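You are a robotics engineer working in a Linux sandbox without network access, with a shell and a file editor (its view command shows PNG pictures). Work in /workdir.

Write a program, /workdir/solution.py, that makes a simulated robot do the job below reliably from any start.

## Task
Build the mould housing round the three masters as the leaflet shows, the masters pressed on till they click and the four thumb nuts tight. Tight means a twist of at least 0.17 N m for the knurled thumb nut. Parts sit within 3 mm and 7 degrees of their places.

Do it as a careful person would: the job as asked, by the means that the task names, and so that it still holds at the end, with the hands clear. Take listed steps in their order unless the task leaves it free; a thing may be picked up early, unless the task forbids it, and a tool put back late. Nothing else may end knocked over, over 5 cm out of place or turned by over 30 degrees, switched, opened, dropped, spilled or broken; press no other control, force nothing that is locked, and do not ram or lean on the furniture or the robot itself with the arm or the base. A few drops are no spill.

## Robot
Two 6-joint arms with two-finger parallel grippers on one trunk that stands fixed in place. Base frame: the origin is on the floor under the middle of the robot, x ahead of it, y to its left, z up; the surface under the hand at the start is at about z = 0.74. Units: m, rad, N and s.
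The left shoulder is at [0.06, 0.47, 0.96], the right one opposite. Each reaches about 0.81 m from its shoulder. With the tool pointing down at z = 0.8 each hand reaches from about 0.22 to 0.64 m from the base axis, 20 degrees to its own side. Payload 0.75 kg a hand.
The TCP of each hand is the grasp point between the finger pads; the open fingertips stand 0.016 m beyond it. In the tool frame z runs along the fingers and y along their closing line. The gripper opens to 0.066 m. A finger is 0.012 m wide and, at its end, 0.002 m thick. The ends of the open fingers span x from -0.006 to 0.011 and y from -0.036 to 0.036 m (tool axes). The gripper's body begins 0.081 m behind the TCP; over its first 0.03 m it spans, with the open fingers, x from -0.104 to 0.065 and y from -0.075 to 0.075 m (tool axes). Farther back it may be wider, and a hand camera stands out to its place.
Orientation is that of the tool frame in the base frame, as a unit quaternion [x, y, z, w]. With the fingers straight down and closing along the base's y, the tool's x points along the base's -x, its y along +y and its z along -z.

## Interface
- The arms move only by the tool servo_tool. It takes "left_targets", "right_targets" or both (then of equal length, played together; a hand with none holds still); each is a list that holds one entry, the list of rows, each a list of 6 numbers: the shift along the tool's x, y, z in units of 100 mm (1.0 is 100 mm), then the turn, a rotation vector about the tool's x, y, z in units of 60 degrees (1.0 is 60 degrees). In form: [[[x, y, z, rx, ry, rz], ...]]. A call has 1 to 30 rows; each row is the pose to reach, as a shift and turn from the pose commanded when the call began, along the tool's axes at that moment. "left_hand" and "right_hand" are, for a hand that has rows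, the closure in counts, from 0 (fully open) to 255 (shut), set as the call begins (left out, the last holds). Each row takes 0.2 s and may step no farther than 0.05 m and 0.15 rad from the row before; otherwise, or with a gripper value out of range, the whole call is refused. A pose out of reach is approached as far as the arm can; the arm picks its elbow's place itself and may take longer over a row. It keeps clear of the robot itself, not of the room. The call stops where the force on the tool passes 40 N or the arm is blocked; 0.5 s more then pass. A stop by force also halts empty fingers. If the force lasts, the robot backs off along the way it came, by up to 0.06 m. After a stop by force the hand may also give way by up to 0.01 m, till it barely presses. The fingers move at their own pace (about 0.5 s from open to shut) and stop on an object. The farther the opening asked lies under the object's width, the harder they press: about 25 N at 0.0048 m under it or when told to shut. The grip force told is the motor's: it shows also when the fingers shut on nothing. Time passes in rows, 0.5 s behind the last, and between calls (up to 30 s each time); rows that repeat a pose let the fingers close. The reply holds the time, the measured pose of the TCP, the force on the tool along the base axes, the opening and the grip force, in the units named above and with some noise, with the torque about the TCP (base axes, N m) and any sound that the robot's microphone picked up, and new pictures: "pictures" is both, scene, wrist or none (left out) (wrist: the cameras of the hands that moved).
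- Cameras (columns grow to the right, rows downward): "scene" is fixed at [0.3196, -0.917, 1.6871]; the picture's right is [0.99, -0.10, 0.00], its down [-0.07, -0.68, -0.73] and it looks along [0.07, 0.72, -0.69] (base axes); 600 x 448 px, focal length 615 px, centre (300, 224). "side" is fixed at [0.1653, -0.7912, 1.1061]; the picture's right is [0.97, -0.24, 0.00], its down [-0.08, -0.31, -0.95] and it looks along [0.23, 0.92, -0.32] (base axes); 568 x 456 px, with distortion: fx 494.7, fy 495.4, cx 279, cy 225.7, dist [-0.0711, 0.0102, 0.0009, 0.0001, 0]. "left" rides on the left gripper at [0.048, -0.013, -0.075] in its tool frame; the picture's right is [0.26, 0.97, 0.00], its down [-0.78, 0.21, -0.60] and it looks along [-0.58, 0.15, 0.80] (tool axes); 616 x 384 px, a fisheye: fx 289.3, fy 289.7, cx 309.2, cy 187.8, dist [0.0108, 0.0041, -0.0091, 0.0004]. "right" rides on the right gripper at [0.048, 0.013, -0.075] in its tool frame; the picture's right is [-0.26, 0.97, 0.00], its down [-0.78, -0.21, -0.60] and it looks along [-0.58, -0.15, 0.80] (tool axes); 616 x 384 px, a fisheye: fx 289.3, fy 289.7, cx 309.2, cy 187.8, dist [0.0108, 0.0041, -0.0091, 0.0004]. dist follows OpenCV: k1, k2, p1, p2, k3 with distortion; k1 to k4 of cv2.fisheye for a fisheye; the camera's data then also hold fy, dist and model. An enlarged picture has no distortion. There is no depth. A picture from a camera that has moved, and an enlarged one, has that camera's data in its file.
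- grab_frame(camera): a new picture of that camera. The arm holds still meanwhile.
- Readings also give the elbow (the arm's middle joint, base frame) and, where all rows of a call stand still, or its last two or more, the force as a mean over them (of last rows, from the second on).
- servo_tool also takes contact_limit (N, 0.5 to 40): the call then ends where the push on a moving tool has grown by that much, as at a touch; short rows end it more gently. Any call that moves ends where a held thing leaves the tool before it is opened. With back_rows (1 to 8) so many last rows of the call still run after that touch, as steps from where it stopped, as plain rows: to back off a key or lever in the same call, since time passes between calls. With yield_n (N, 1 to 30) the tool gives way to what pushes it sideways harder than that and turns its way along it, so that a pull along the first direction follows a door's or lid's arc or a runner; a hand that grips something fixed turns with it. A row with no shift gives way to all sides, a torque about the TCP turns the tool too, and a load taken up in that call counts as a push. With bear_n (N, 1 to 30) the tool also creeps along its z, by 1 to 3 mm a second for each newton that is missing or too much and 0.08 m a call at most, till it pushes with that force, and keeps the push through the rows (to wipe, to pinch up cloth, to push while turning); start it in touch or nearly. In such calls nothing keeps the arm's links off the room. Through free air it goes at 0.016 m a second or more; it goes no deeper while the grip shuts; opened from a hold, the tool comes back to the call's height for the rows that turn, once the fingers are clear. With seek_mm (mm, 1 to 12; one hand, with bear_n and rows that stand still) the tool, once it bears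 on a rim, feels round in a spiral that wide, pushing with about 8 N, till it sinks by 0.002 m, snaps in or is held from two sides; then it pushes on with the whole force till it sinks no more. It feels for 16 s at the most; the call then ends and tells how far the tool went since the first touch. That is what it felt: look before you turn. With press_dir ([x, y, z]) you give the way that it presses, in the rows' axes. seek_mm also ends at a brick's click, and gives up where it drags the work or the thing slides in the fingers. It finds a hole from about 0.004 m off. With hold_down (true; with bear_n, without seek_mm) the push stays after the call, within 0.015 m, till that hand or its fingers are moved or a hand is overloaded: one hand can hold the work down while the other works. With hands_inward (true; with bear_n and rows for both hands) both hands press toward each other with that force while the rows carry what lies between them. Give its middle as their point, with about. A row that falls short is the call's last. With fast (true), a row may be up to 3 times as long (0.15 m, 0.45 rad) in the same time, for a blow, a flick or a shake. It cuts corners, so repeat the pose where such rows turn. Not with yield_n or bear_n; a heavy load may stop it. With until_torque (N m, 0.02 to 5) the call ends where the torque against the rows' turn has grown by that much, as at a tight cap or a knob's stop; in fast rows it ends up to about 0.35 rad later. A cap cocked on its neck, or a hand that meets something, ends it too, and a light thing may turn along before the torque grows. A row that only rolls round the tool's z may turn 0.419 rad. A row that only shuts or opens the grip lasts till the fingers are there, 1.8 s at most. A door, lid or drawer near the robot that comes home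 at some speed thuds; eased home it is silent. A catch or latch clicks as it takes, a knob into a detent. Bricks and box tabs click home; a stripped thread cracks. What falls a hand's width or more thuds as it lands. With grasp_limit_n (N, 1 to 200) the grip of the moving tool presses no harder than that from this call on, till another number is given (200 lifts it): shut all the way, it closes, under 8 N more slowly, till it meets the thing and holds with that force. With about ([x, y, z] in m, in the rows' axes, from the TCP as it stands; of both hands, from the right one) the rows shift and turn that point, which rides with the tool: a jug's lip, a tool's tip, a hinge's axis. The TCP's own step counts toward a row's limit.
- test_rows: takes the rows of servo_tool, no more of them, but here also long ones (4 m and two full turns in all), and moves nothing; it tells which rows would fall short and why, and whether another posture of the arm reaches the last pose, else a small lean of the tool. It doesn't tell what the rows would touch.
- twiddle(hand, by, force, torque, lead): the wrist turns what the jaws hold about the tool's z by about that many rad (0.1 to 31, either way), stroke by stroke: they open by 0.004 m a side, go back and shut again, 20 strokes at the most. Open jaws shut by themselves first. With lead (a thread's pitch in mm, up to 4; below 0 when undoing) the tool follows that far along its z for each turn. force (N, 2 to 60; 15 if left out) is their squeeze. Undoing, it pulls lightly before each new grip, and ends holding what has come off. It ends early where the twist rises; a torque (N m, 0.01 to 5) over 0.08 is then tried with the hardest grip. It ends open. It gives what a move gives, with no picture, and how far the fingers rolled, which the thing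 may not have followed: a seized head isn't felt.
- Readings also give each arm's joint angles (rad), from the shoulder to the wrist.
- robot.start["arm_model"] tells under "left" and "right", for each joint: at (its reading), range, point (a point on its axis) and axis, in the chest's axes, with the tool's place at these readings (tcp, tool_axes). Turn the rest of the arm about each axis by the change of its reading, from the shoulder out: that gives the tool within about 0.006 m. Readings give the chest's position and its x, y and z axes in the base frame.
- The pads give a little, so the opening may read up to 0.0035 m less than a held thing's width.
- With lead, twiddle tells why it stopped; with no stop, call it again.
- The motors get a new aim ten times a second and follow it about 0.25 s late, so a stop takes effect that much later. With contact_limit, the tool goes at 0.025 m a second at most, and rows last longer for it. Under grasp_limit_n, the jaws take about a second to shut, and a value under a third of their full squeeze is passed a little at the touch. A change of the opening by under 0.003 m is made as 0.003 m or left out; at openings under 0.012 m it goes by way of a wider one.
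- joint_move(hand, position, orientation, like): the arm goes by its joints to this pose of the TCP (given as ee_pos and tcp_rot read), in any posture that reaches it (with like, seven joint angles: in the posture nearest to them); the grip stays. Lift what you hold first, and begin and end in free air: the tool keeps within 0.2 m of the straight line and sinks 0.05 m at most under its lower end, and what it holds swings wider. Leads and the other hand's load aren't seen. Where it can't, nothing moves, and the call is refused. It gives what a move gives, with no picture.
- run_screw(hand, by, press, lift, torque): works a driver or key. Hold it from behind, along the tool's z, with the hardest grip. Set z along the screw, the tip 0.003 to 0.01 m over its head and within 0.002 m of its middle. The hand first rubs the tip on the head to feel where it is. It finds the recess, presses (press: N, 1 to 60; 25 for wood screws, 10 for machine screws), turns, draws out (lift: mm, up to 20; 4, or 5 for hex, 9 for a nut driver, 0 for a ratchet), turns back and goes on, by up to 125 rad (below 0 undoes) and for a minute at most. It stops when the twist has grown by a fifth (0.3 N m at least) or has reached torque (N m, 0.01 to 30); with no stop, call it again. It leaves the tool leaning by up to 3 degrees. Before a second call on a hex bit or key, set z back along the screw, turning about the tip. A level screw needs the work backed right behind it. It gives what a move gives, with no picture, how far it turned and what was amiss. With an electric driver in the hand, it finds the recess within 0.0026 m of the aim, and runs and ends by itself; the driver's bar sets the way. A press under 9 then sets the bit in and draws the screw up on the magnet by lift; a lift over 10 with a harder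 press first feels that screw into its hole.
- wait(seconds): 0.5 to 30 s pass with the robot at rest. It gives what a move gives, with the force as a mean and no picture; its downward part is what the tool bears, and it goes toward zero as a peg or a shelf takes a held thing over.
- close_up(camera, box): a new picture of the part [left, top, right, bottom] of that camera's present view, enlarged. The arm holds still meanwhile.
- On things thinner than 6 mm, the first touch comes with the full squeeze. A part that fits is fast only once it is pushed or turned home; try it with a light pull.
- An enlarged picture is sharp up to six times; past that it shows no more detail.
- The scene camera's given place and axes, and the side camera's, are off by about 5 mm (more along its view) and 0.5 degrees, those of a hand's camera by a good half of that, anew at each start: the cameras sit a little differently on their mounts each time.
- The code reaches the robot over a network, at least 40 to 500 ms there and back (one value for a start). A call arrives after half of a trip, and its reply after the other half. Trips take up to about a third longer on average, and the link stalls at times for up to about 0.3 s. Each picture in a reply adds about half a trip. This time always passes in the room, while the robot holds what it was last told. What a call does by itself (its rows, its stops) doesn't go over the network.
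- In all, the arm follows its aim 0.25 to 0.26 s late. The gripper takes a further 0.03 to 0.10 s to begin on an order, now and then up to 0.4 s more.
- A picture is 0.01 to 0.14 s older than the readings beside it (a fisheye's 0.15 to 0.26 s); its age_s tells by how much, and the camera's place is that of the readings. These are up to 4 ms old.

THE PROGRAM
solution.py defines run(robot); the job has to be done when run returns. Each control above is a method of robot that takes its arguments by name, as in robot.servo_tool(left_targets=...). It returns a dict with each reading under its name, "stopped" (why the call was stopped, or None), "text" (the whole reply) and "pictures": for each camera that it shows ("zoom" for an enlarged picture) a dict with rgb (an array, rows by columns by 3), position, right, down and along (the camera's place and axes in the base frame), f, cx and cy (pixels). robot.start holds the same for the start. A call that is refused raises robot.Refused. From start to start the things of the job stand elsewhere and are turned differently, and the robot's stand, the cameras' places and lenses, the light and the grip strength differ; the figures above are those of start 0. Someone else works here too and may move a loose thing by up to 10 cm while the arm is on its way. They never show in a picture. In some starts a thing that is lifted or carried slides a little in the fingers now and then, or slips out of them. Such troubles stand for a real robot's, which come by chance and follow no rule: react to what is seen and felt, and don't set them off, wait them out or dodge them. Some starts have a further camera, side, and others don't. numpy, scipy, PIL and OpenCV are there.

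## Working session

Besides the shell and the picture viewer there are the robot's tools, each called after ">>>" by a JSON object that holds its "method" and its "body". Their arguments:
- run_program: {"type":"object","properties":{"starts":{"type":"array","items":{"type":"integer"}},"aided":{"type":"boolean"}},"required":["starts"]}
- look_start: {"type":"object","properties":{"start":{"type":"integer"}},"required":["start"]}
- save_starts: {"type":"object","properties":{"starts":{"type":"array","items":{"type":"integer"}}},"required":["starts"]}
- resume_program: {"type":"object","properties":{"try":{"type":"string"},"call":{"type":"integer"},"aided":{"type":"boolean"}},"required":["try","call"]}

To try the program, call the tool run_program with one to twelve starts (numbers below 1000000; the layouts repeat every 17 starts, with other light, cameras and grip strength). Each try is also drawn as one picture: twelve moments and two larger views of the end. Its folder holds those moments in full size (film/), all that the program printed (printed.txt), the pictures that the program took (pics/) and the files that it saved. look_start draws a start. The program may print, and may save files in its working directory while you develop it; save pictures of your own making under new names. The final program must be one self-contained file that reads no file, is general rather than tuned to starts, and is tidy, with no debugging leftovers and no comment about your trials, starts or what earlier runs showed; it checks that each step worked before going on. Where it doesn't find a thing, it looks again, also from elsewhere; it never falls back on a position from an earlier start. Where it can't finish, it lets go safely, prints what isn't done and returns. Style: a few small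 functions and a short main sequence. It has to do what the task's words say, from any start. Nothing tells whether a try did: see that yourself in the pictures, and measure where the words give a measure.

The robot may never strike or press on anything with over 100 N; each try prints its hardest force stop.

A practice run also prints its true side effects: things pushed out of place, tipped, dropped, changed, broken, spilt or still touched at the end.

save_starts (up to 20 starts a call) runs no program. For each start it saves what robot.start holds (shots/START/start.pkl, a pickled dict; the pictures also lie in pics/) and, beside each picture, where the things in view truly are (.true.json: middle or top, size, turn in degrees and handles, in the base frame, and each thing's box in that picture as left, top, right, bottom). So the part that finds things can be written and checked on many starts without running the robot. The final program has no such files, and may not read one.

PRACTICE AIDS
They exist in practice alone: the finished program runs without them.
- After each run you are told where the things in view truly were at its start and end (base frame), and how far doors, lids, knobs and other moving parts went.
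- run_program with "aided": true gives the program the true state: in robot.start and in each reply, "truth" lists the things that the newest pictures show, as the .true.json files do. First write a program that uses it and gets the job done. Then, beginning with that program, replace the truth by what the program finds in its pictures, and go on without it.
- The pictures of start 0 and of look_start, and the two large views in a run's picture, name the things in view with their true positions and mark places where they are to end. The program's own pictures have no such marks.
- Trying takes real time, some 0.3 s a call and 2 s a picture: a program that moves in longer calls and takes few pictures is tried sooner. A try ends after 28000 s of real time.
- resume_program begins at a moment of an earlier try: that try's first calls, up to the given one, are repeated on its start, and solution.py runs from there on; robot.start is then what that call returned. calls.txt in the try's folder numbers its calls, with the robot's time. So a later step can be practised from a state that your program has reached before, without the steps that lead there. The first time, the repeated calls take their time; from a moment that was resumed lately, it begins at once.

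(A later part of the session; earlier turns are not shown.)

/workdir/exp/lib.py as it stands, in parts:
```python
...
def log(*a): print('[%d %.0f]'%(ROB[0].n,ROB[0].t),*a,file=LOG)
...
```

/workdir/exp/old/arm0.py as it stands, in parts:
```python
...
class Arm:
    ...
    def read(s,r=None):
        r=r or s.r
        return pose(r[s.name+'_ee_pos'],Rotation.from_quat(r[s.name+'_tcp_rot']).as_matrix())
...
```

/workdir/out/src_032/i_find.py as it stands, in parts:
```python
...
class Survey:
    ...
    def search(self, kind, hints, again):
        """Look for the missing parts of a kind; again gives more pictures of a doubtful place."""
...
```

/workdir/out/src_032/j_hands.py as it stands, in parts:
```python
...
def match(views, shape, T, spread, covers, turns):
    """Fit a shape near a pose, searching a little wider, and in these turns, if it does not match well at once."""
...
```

View /workdir/runs/032_start51/film.png

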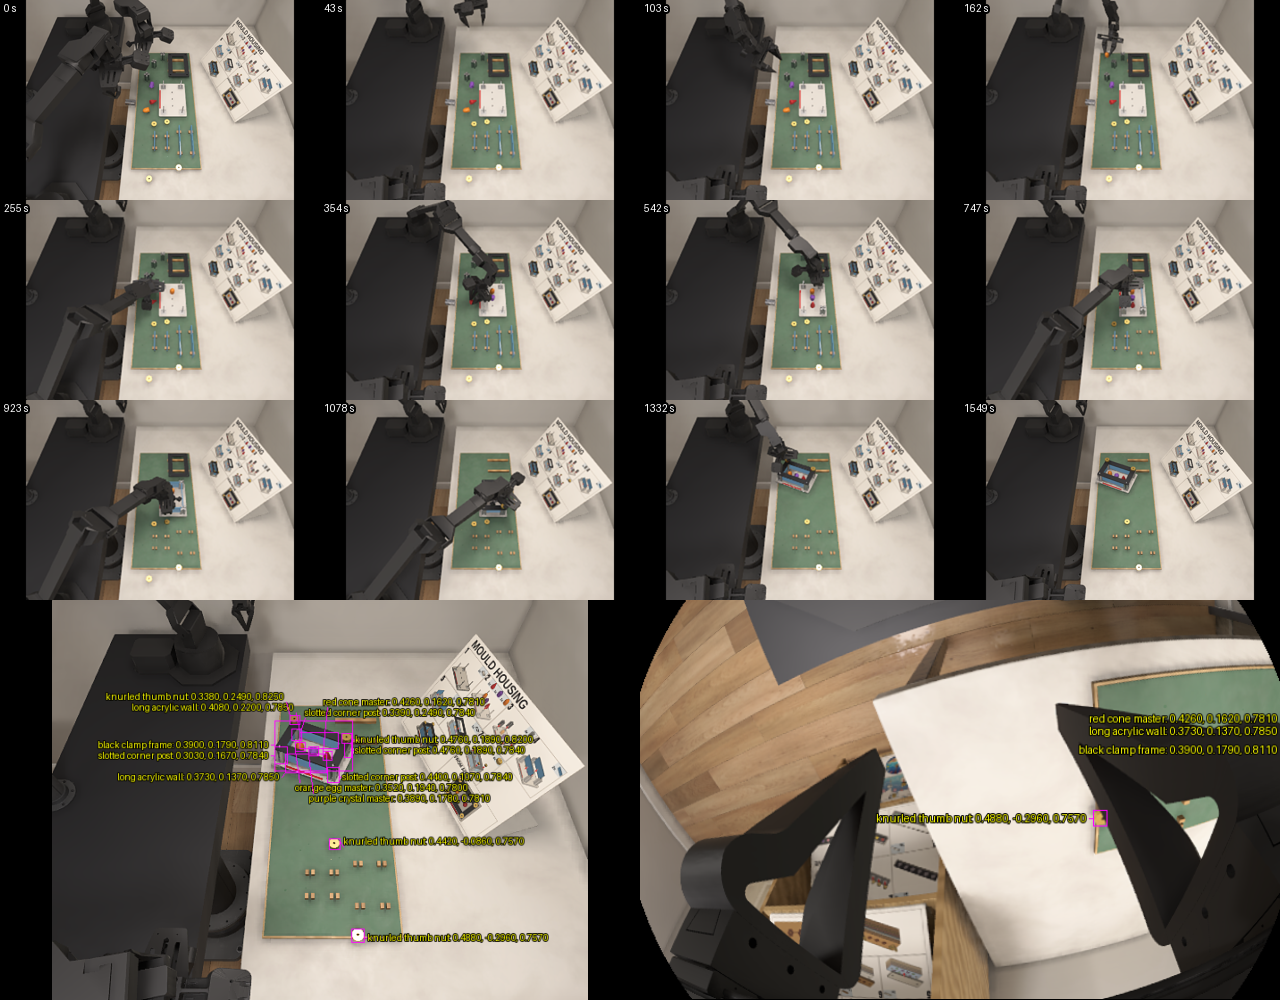

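```bash
cd /workdir && g(){ awk -v a=$2 -v b=$3 '{n=substr($1,2)+0; if(n>=a&&n<=b) print}' runs/032_start$1/log.txt | sed 's/change.*//; s/  */ /g' | cut -c1-110; }; echo 51; g 51 1078 1177; echo 56; g 56 1368 1611
```

```text
51
[1078 1228] === slot 13 nut
[1078 1228] plan nut [ -90. -137. -5. 0. 3.] cost 2.1 left angle 30 w 25 cpu 54
[1083 1245] 118 nut fit [ -89.1 -137.6 -4.1 0.5 -12.5] sup 0.56 70 
[1100 1260] 119 nut held fit [ -89.9 -136. 30.9 0.8 137.5] sup 0.63 52 
[1100 1260] seat left lean 29 [45. 75. 62.1]
[1104 1272] 120 nut held fit [ 35.7 89.9 79. 0.8 104.5] sup 0.57 52 
[1105 1272] 121 byframe [ 4.1 -1.4 48.6 0.3 179.8] sup 0.88 101
[1105 1272] 122 plate [ 3. -0.9 -0. 0. -0. ] sup 0.86 101
[1109 1276] gate h 3.3 stray 0.33 load 0.6 w 22.4
[1115 1281] end h 2.2 stray 0.38 load 1.7 w 22.1
[1116 1281] 123 byframe [ 4.2 -1.6 48.6 0.3 179.9] sup 0.77 121
[1116 1281] 124 plate [ 2.9 -1. -0.1 0. 0. ] sup 0.82 97
[1117 1281] 125 nut held fit [ 48.2 74.3 64.4 0.6 104.8] sup 0.55 51 
[1123 1286] 126 nut held fit [ 40. 92.1 78.3 0.3 104.8] sup 0.64 51 
[1124 1286] 127 byframe [ 3.3 -0.9 48.6 0.3 -179.7] sup 0.89 93
[1124 1286] 128 plate [ 2.2 -0.3 -0.1 0. 0.4] sup 0.88 89
[1129 1291] gate h 2.6 stray 0.37 load 1.5 w 22.1
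[1134 1295] end h 2.6 stray 0.23 load 2.1 w 22.1
[1135 1295] 129 byframe [ 3.5 -0.7 48.6 0.3 -179.6] sup 0.80 118
[1135 1295] 130 plate [ 2.3 -0.4 -0.1 0. 0.6] sup 0.80 93
[1136 1295] 131 nut held fit [ 46.9 75.5 64.3 0.8 105.3] sup 0.61 51 
[1142 1300] 132 nut held fit [ 35.7 92.5 80. 0.2 105.7] sup 0.69 51 
[1143 1300] 133 byframe [ 1.6 0.3 48.6 0.3 -178.8] sup 0.92 92
[1143 1300] 134 plate [ 0.4 0.8 -0.1 0. 1.3] sup 0.89 87
[1151 1307] gate h 3.5 stray 0.24 load 1.3 w 22.4
[1156 1311] end h 3.4 stray 0.65 load 3.0 w 22.4
[1157 1311] 135 byframe [ 1.8 -0.3 48.6 0.3 -178.8] sup 0.77 116
[1157 1311] 136 plate [ 0.5 0.4 -0.1 0. 1.3] sup 0.79 93
[1158 1311] 137 nut held fit [ 44.3 76.7 65.4 3.6 106.1] sup 0.62 51 
[1167 1318] 138 nut held fit [ 27.9 87.7 64.8 1.9 105.4] sup 0.75 51 
[1168 1318] 139 byframe [ 2.5 1.1 48.6 0.3 -178.9] sup 0.10 92
[1168 1318] 140 plate [-6. 9.2 -0.1 0. 1.6] sup 0.13 69
[1168 1318] TROUBLE track_plate:1647 < look_at_slot:1652 < insert:1782 < carry:2059 < seat:2074 < fill:2091 < 
[1177 1332] STOP servo_tool stopped in row 16 (left hand): the force on the tool passed its limit at 49 N (the
56
[1368 1762] === slot 13 nut
[1368 1762] plan nut [-156. -61. -6. 0. -4.] cost 1.0 left angle 15 w 25 cpu 149
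[1372 1774] 105 nut fit [-155.1 -61.6 -3.4 0.7 -3.7] sup 0.66 88 
[1387 1788] 106 nut held fit [-155.2 -59.5 30.2 0.3 -63.5] sup 0.73 66 
[1387 1788] seat left lean 16 [45. 75. 62.1]
[1389 1790] 107 nut held fit [ 48.1 75.5 81.1 1.1 -44.7] sup 0.70 65 
[1390 1790] 108 byframe [ 0.7 3.1 47.6 0.4 -179.5] sup 0.43 113
[1390 1790] 109 plate [-0.3 3.9 -0. 0. 0.5] sup 0.57 119
[1404 1803] gate h 4.2 stray 0.49 load 1.1 w 23.7
[1415 1812] end h -0.3 stray 0.49 load 4.4 w 23.7
[1416 1812] 110 byframe [ 1. 2.7 47.6 0.4 -179.4] sup 0.47 108
[1416 1812] 111 plate [ 0.2 3.7 -0. 0. 0.7] sup 0.42 126
[1417 1812] 112 nut held fit [ 43.8 79.5 62.8 0.7 -44.6] sup 0.68 66 
[1424 1818] 113 nut held fit [ 47.4 76.5 81.7 1.8 -44.1] sup 0.69 64 
[1425 1818] 114 byframe [ 0.6 3.6 47.6 0.4 -179.1] sup 0.45 114
[1425 1818] 115 plate [-0.1 4.3 -0. 0. 1.1] sup 0.57 117
[1432 1824] gate h 2.6 stray 0.48 load 1.6 w 23.4
[1442 1833] end h 0.4 stray 0.43 load 8.0 w 22.1
[1443 1833] 116 byframe [ -1.7 2.9 47.6 0.4 -179.2] sup 0.46 109
[1443 1833] 117 plate [-1.2 3.9 -0. 0. 0.8] sup 0.39 119
[1444 1833] 118 nut held fit [ 44.1 79.5 62.4 1. -44. ] sup 0.70 60 
[1451 1838] 119 nut held fit [ 48.4 75.1 83.4 2.1 -44.1] sup 0.71 59 
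[1452 1838] 120 byframe [ -1.4 4.9 47.6 0.4 -178.6] sup 0.42 114
[1452 1838] 121 plate [-2.1 5.6 -0. 0. 1.6] sup 0.55 118
[1461 1847] gate h 2.8 stray 0.41 load 1.4 w 22.1
[1471 1855] end h -0.5 stray 0.27 load 2.2 w 22.1
[1472 1855] 122 byframe [ -3.8 4.6 47.6 0.4 -178.1] sup 0.48 108
[1472 1855] 123 plate [-3.5 5.5 0. 0. 2.2] sup 0.39 120
[1473 1855] 124 nut held fit [ 40.3 82.1 62.3 0.7 -43.3] sup 0.68 59 
[1484 1864] 125 nut held fit [ 38. 80.5 69.2 2.6 -43.3] sup 0.70 60 
[1485 1864] 126 byframe [ -2.4 1. 47.6 0.4 -177.5] sup 0.41 74
[1485 1864] 127 plate [0.1 5.4 0. 0. 2.5] sup 0.62 42
[1496 1874] gate h 4.6 stray 0.44 load 1.5 w 22.1
[1505 1882] end h 2.1 stray 0.21 load 1.7 w 22.1
[1506 1882] 128 byframe [ -2.6 6. 47.7 0.4 -177.3] sup 0.58 97
[1506 1882] 129 plate [-3.5 7. 0. 0. 2.9] sup 0.59 59
[1507 1882] 130 nut held fit [ 42.1 83.2 64.2 1.5 -42.8] sup 0.69 59 
[1514 1888] 131 nut held fit [ 35.7 81.4 73.5 3.7 -42.5] sup 0.68 60 
[1515 1888] 132 byframe [ -9.5 -0.3 47.7 0.4 -176.8] sup 0.26 99
[1515 1888] 133 plate [1.6 6.7 0. 0. 3.4] sup 0.63 39
[1523 1895] gate h 12.1 stray 0.86 load -2.1 w 22.1
[1551 1918] end h 2.6 stray 0.45 load 1.3 w 22.1
[1552 1918] 134 byframe [ -1.9 6.8 47.7 0.4 -177.4] sup 0.51 103
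[1552 1918] 135 plate [-2.3 7.8 0. 0. 2.8] sup 0.47 79
[1553 1918] 136 nut held fit [ 41.5 83.5 63.8 0.5 -41.7] sup 0.71 60 
[1561 1924] 137 nut held fit [ 32.6 86.9 68.1 2.2 -42.4] sup 0.68 61 
[1562 1924] 138 byframe [ -5.5 5.8 47.7 0.4 -175.5] sup 0.43 78
[1562 1924] 139 plate [-3.5 10. 0. 0. 4.4] sup 0.54 48
[1570 1932] gate h 10.2 stray 0.31 load -3.3 w 22.1
[1590 1948] end h 8.4 stray 7.01 load -4.6 w 22.1
[1591 1948] 140 byframe [ -5.3 8.7 47.7 0.4 -176.6] sup 0.63 84
[1591 1948] 141 plate [-3.9 10. 0. 0. 3.3] sup 0.63 43
[1592 1948] 142 nut held fit [ 31.4 92.2 70.1 3.1 -41.1] sup 0.72 61 
[1594 1950] 143 nut held fit [ 37.3 88.1 82.9 0.2 -41.3] sup 0.73 61 
[1595 1950] 144 byframe [ -2.3 8.9 47.7 0.4 -176.7] sup 0.44 114
[1595 1950] 145 plate [-3.4 10. 0. 0. 3.2] sup 0.56 110
[1601 1955] gate h 3.9 stray 0.11 load 2.2 w 22.1
[1607 1960] end h 0.6 stray 0.10 load 4.5 w 21.8
[1608 1960] 146 byframe [ -1.9 9. 47.7 0.4 -176.7] sup 0.48 109
[1608 1960] 147 plate [-2.7 10. 0. 0. 3.5] sup 0.44 127
[1609 1960] 148 nut held fit [ 37.1 87.9 62.9 0.7 -41.9] sup 0.72 61 
[1611 1963] STOP servo_tool stopped in row 1 (left hand): the held thing left the tool; the commanded pose is 
[1611 1963] TROUBLE command:1542 < step:1551 < step:2223 < climb:1598 < insert:1795 < carry:2059 < seat:2074 <
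```

```bash
cd /workdir && cat > /tmp/a.py <<'E'
import re,glob,numpy as np
for run in sorted(glob.glob('runs/03[02]_start*')):
    S=[s for s in open(run+'/steps.txt').read().split('\n') if s]; L=open(run+'/log.txt').read().split('\n')
    holds=[int(re.match(r'\[(\d+)',l)[1]) for l in L if 'hold h' in l]+[10**6]
    for a,b in zip(holds,holds[1:]):
        rows=[s for s in S if a<=int(re.match(r'\[(\d+)',s)[1])<b]
        h=[float(re.search(r'regrip h (\S+)',s)[1]) for s in rows if 'regrip' in s]
        T=[re.search(r'turn (\d+) at (\d+) \[(.*?)\].*F \[(.*?)\] hold (\S+)',s) for s in rows if ' turn ' in s]
        if not T: continue
        e=np.array([np.array(t[3].split(),float)[:3] for t in T]); F=np.array([np.array(t[4].split(),float) for t in T]); hold=[float(t[5]) for t in T]
        print(run[5:8],run[-2:],a,'span',max(int(t[2]) for t in T),'n',len(T),'turned',T[-1][1],'regrip h %.1f..%.1f'%(min(h),max(h)),'end z %.1f..%.1f lat %.1f'%(e[:,2].min(),e[:,2].max(),np.hypot(*e[:,:2].T).max()),'F %.0f'%np.linalg.norm(F,axis=1).max(),'hold %.0f..%.0f'%(min(hold),max(hold)))
E
python3 /tmp/a.py | sort -k5,5n
```

```text
030 36 1013 span 52 n 82 turned 2714 regrip h -2.7..2.5 end z -4.0..3.2 lat 2.5 F 20 hold 23..29
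032 53 1007 span 52 n 66 turned 2572 regrip h -1.7..3.2 end z -4.5..3.6 lat 2.4 F 23 hold 24..28
032 61 1040 span 52 n 1 turned 52 regrip h -1.2..-0.4 end z 2.9..2.9 lat 1.4 F 17 hold 23..23
032 61 1094 span 52 n 16 turned 892 regrip h -3.8..10.1 end z -4.9..7.2 lat 7.4 F 28 hold 24..27
032 67 1423 span 65 n 33 turned 2015 regrip h -0.9..2.1 end z -0.9..2.2 lat 2.2 F 20 hold 23..27
032 53 1362 span 95 n 42 turned 2370 regrip h -1.3..2.5 end z -3.2..2.0 lat 1.3 F 21 hold 23..26
032 48 1876 span 100 n 40 turned 2308 regrip h -0.8..2.7 end z -2.8..2.9 lat 2.6 F 17 hold 24..28
030 38 929 span 102 n 40 turned 2336 regrip h -1.2..2.0 end z -2.4..2.3 lat 3.7 F 18 hold 24..29
030 37 1022 span 105 n 28 turned 2204 regrip h -4.4..1.4 end z -6.1..1.4 lat 2.8 F 15 hold 23..27
032 54 957 span 105 n 9 turned 945 regrip h -6.0..-0.5 end z -0.7..10.3 lat 6.5 F 21 hold 26..30
032 46 1248 span 107 n 40 turned 2344 regrip h -1.5..1.0 end z -1.1..0.9 lat 3.0 F 19 hold 27..30
030 42 1106 span 112 n 28 turned 2233 regrip h -0.5..3.8 end z -0.3..2.8 lat 3.7 F 19 hold 24..26
030 43 956 span 120 n 30 turned 2214 regrip h -1.9..2.9 end z -2.8..1.9 lat 4.2 F 19 hold 25..28
030 45 1008 span 125 n 28 turned 2222 regrip h -1.1..0.9 end z -1.2..0.8 lat 3.9 F 17 hold 24..27
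032 47 1001 span 125 n 11 turned 1375 regrip h -2.9..1.3 end z -3.4..1.6 lat 1.7 F 17 hold 26..28
032 49 949 span 125 n 32 turned 2224 regrip h -1.9..1.5 end z -1.6..1.5 lat 1.5 F 20 hold 23..25
030 34 980 span 128 n 30 turned 2164 regrip h -0.2..2.6 end z -1.4..2.7 lat 3.4 F 19 hold 23..26
030 35 906 span 128 n 30 turned 2164 regrip h -2.6..1.1 end z -2.5..1.4 lat 4.3 F 18 hold 24..26
030 40 1302 span 128 n 9 turned 1148 regrip h -3.6..0.5 end z -1.7..9.2 lat 6.9 F 18 hold 20..26
032 51 1017 span 128 n 28 turned 2146 regrip h -2.1..1.9 end z -1.8..1.7 lat 5.9 F 18 hold 26..28
032 56 1300 span 128 n 29 turned 2155 regrip h -2.4..1.5 end z -2.5..1.9 lat 4.8 F 17 hold 24..28
030 41 881 span 132 n 25 turned 2192 regrip h 0.2..4.1 end z -4.4..2.4 lat 4.5 F 20 hold 24..25
030 37 1149 span 135 n 26 turned 2264 regrip h -0.8..3.2 end z -0.4..1.4 lat 1.6 F 16 hold 22..24
032 57 923 span 138 n 3 turned 412 regrip h -6.7..1.1 end z -3.5..10.7 lat 7.0 F 14 hold 21..23
032 62 1022 span 140 n 30 turned 2283 regrip h -2.0..1.5 end z -2.2..1.7 lat 3.0 F 18 hold 25..28
030 34 1093 span 167 n 28 turned 2293 regrip h -2.7..4.0 end z -2.8..1.4 lat 3.2 F 17 hold 25..29
030 35 1027 span 167 n 36 turned 2462 regrip h -2.5..2.8 end z -2.5..1.7 lat 3.2 F 19 hold 24..27
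030 36 1294 span 167 n 33 turned 2338 regrip h -3.3..2.9 end z -3.6..1.1 lat 2.4 F 14 hold 22..26
030 38 1062 span 167 n 26 turned 2275 regrip h -2.4..2.8 end z -2.4..2.1 lat 1.2 F 10 hold 23..26
030 42 1235 span 167 n 30 turned 2311 regrip h -3.4..3.1 end z -0.9..4.2 lat 2.6 F 18 hold 23..26
032 48 2036 span 167 n 32 turned 2295 regrip h -4.1..1.8 end z -0.8..1.7 lat 2.1 F 13 hold 23..26
032 49 1074 span 167 n 32 turned 2426 regrip h -4.0..3.2 end z -3.3..1.7 lat 4.0 F 19 hold 22..25
032 49 1212 span 167 n 23 turned 2214 regrip h -4.1..4.6 end z -1.4..2.6 lat 4.0 F 17 hold 21..24
032 49 1328 span 167 n 23 turned 2316 regrip h -1.5..3.4 end z -1.3..1.8 lat 2.1 F 9 hold 25..28
032 53 1261 span 167 n 25 turned 2266 regrip h -2.4..2.2 end z -2.1..2.2 lat 2.3 F 15 hold 23..25
032 53 1562 span 167 n 27 turned 2449 regrip h -1.4..0.9 end z -1.3..1.4 lat 2.3 F 7 hold 23..26
032 56 1687 span 167 n 28 turned 2259 regrip h -2.6..2.4 end z -2.2..2.6 lat 3.9 F 15 hold 24..27
032 56 1796 span 167 n 24 turned 2257 regrip h -3.0..4.9 end z -2.0..6.0 lat 3.7 F 15 hold 24..26
032 62 1146 span 167 n 27 turned 2318 regrip h -3.9..2.8 end z -1.8..2.2 lat 2.5 F 18 hold 23..27
032 62 1292 span 167 n 26 turned 2211 regrip h -3.2..2.3 end z -2.2..2.6 lat 3.1 F 15 hold 27..29
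032 62 1427 span 167 n 23 turned 2282 regrip h -0.9..2.3 end z -0.7..2.0 lat 5.0 F 8 hold 25..28
```

```bash
cd /workdir; wc -l src/*.py exp/lib.py; ls runs | tail -20
```

```text
   121 src/a_math.py
   132 src/ba_shapes.py
   144 src/bb_kit.py
   212 src/c_vision.py
   183 src/d_arm.py
    98 src/e_calib.py
    91 src/f_scene.py
   159 src/g_bench.py
   203 src/h_plan.py
   160 src/i_find.py
   338 src/j_hands.py
   144 src/k_nuts.py
   170 src/m_main.py
   101 exp/lib.py
  2256 total
030_start40
030_start41
030_start42
030_start43
030_start44
030_start45
030_start50
031_start0
032_start46
032_start47
032_start48
032_start49
032_start51
032_start53
032_start54
032_start56
032_start57
032_start61
032_start62
032_start67
```

```bash
cd /workdir; cat src/d_arm.py
```

```text
# ---------------------------------------------------------------- arms

UPPER_ARM, ELBOW_OFFSET, FOREARM, HAND = 0.3, 0.05955, 0.3, 0.19975
JOINT_LOW = np.array([-2.9, -1.7, 0.33, -2.7, 0.2, -2.95])
JOINT_HIGH = np.array([2.9, 1.25, 3.0, 2.7, 2.12, 2.95])
FRICTION = np.array([[4, 2, 9, 3, 3, 4], [0, 22, 0, 0, 0, 0]]) * 1e-3
WEIGHT = np.array([[0, 2, -6, 0, -2, 0], [0, -52, 0, 0, 0, 0]]) * 1e-3
STIFFNESS = np.array([43, 265, 227, 10.4, 37, 10.4])
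OPENING, SIDE_LIMIT, CAMERA_MOUNT = 66 * MM, 0.56, np.array([48.2, -12.8, -74.6]) * MM


def forward(shoulder, q):
    """Tool pose at these six joint angles."""
    q = np.moveaxis(q, -1, 0)
    elbow = pose(shoulder) @ rot_z(q[0]) @ rot_y(q[1]) @ shift(ELBOW_OFFSET, 0, UPPER_ARM)
    wrist = elbow @ rot_y(q[2]) @ rot_z(q[3]) @ shift(z=FOREARM)
    return wrist @ rot_y(q[4]) @ rot_z(q[5]) @ shift(z=HAND)


def backward(shoulder, T):
    """Joint angles for a tool pose, with the elbow up."""
    x, y, z = np.moveaxis(T[..., :3, 3] - HAND * T[..., :3, 2] - shoulder, -1, 0)
    upper, slant = np.hypot(ELBOW_OFFSET, UPPER_ARM), np.arctan2(ELBOW_OFFSET, UPPER_ARM)
    bend = np.arccos(np.clip((x * x + y * y + z * z - upper ** 2 - FOREARM ** 2) / (2 * upper * FOREARM), -1, 1))
    waist = np.arctan2(y, x)
    lift = np.arctan2(np.hypot(x, y), z) - np.arctan2(FOREARM * np.sin(bend), upper + FOREARM * np.cos(bend)) - slant
    R = inv(rot_z(waist) @ rot_y(lift + bend + slant)) @ T
    return np.stack([waist, lift, bend + slant, np.arctan2(R[..., 1, 2], R[..., 0, 2]),
                     np.arccos(np.clip(R[..., 2, 2], -1, 1)), np.arctan2(R[..., 2, 1], -R[..., 2, 0])], -1)


def corrected(shoulder, T, errors):
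    """Where the tool truly is at a reading, given the errors of the joints' zeros and of the shoulder's place."""
    return forward(shoulder + errors[6:], backward(shoulder, T) + errors[:6])


def hand_down(p, roll=0.0, lean=0.0, heading=0.0):
    """The tool pointing down, its camera toward the robot; then rolled, and leaned toward a heading."""
    return pose(p) @ rot_z(heading) @ rot_y(-lean) @ rot_z(roll - heading) @ rot_y(np.pi)


class Arm:
    """One arm. All poses are true ones: the readings and commands are corrected by the joints' offsets."""

    def __init__(self, robot, name, sounds):
        self.robot, self.name, self.sounds = robot, name, sounds
        self.side = 1 if name == "left" else -1
        self.shoulder = np.array([0.06, 0.47 * self.side, 0.96])
        self.errors, self.droop, self.held, self.hold = np.zeros(9), np.zeros(6), None, None
        self.take(robot.start)
        self.aim, self.adrift, self.unlucky = self.read, True, []
        self.lens = View(robot.start["pictures"][name])
        self.eye = inv(self.read) @ self.lens.T
        self.mount = pose(CAMERA_MOUNT * (1, self.side, 1), self.eye[:3, :3])
        self.bias = pose((self.read - self.lens.T @ inv(self.mount))[:3, 3])

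    def listen(self, reply):
        for line in reply["text"].splitlines():
            self.sounds += re.findall("snap|click|pop", line) if line.startswith("heard") else []

    def take(self, reply):
        turned = Rotation.from_quat(reply[self.name + "_tcp_rot"]).as_matrix()
        self.reply, self.read = reply, pose(reply[self.name + "_ee_pos"], turned)
        self.listen(reply)

    def corrected(self, T):
        return corrected(self.shoulder, T, self.errors)

    @property
    def tool(self):
        return self.corrected(self.read)

    @property
    def target(self):
        return self.corrected(self.aim)

    @property
    def width(self):
        return self.reply[self.name + "_width"]

    @property
    def load(self):
        return self.reply[self.name + "_force"][2]

    @property
    def holding(self):
        return self.held is not None and self.width > 0.35 * self.held.kind.widths.min()

    @property
    def fingers(self):
        return finger_shape(round(self.width / 2 / MM))

    def joints(self, T):
        return backward(self.shoulder + self.errors[6:], T) - self.errors[:6]

    def slack(self, T):
        """How far the joints stay from their limits, and the wrist from the table's side; below zero is out of reach."""
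        q = self.joints(T)
        beside = SIDE_LIMIT - abs(T[..., 1, 3] - HAND * T[..., 1, 2])
        return np.minimum(np.minimum(q - JOINT_LOW, JOINT_HIGH - q).min(-1), 10 * beside)

    def play(self, poses, opening=None, fast=False):
        """Command a run of poses, one for each row; tells whether it ran to its end."""
        options = {"fast": True} if fast else {}
        if opening is not None:
            options[self.name + "_hand"] = int(round(255 * np.clip(1 - opening / OPENING, 0, 1)))
        stops = np.r_[[self.aim], forward(self.shoulder, self.joints(np.reshape(poses, (-1, 4, 4))))]
        steps, angles = gap(stops[:-1], stops[1:])
        counts = np.maximum(steps / 0.048, angles / (0.44 if fast else 0.145)).astype(int) + 1
        aims = np.concatenate([between(a, b, np.arange(1, n + 1) / n) for a, b, n in zip(stops, stops[1:], counts)])
        for part in np.array_split(aims, (len(aims) + 20) // 21):
            rows = to_vector(inv(self.aim) @ part) / np.repeat([0.1, np.pi / 3], 3)
            self.take(self.robot.servo_tool(**{self.name + "_targets": [rows.tolist()]}, **options))
            if self.reply["stopped"]:
                self.aim, self.adrift = self.read, True
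                return False
            self.aim = part[-1]
        return True

    def drive(self, joints, opening=None, fast=False):
        return self.play(forward(self.shoulder + self.errors[6:], joints + self.errors[:6]), opening, fast)

    def follow(self, poses, opening=None, rest=1, free=True, fast=False):
        """Go through poses, commanding each joint ahead by as much as friction and weight hold it back."""
        q = self.joints(np.r_[[self.tool], poses])
        reach = np.hypot(*(poses[:, :3, 3] - HAND * poses[:, :3, 2] - self.shoulder)[:, :2].T)[:, None]
        friction, weight = (base + reach * rate for base, rate in (FRICTION, WEIGHT))
        sense = np.tanh(np.diff(q, axis=0) / 0.004)
        ahead = q[1:] + friction * sense + weight + self.droop
        done = self.drive(np.r_[ahead, ahead[[-1] * rest]], opening, fast)
        if done and free and len(poses) > 4:
            self.droop += np.clip(q[-1] - self.joints(self.tool), -0.01, 0.01) * (0, 0.3, 0.3, 0, 0.2, 0)
        return done

    def rates(self, point):
        """How a point on the tool moves, and how the tool turns, for each joint."""
        tool = self.tool
        moved = forward(self.shoulder + self.errors[6:], self.joints(tool) + self.errors[:6] + 1e-6 * np.eye(6))
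        return np.c_[apply(moved, point) - apply(tool, point), to_vector(moved @ inv(tool))[:, 3:]].T / 1e-6

    def grip(self, opening):
        return self.play(self.target, opening)

    def zero(self):
        """Make the commanded pose a known one."""
        turned = Rotation.from_matrix(self.aim[:3, :3]).as_quat()
        self.take(self.robot.joint_move(hand=self.name, position=self.aim[:3, 3].tolist(), orientation=turned.tolist(),
                                        like=list(self.reply[self.name + "_joint angles"])))
        self.adrift = False

    def way(self, start, end, step=0.04, angle=0.13):
        """Poses along the even motion of all joints from one pose to another."""
        shoulder = self.shoulder + self.errors[6:]
        q = backward(shoulder, np.array([start, end]))
        count = 1
        while True:
            poses = forward(shoulder, np.linspace(q[0], q[1], count + 1))
            steps, angles = gap(poses[:-1], poses[1:])
            excess = max(steps.max() / step, angles.max() / angle)
            if excess <= 1:
                return poses[1:]
            count = int(np.ceil(count * excess))

    def view(self, reply, camera):
        """A picture with the camera's true place and the fingers before it; it also tells how far the arm has crept."""
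        view = View(reply["pictures"][camera])
        self.read = self.bias @ view.T @ inv(self.mount)
        self.listen(reply)
        view.read, view.T, view.screens = self.read, self.tool @ self.eye, [(self.fingers, self.tool)]
        return view

    def look(self, points=None, margin=12):
        """A picture, enlarged round the points if some are given."""
        if points is None:
            return self.view(self.robot.grab_frame(camera=self.name), self.name)
        pixels = np.clip(self.lens.project(apply(inv(self.tool @ self.eye), points)), 0, self.lens.size)
        distance = np.linalg.norm(np.mean(points, 0) - (self.tool @ self.eye)[:3, 3])
        half = np.clip(max(np.ptp(pixels, axis=0).max() / 2 + margin, 13 / distance), 55, 170)
        middle = np.clip((pixels.min(0) + pixels.max(0)) / 2, half, self.lens.size - half)
        box = [int(edge) for edge in np.r_[middle - half, middle + half]]
        return self.view(self.robot.close_up(camera=self.name, box=box), "zoom")
```

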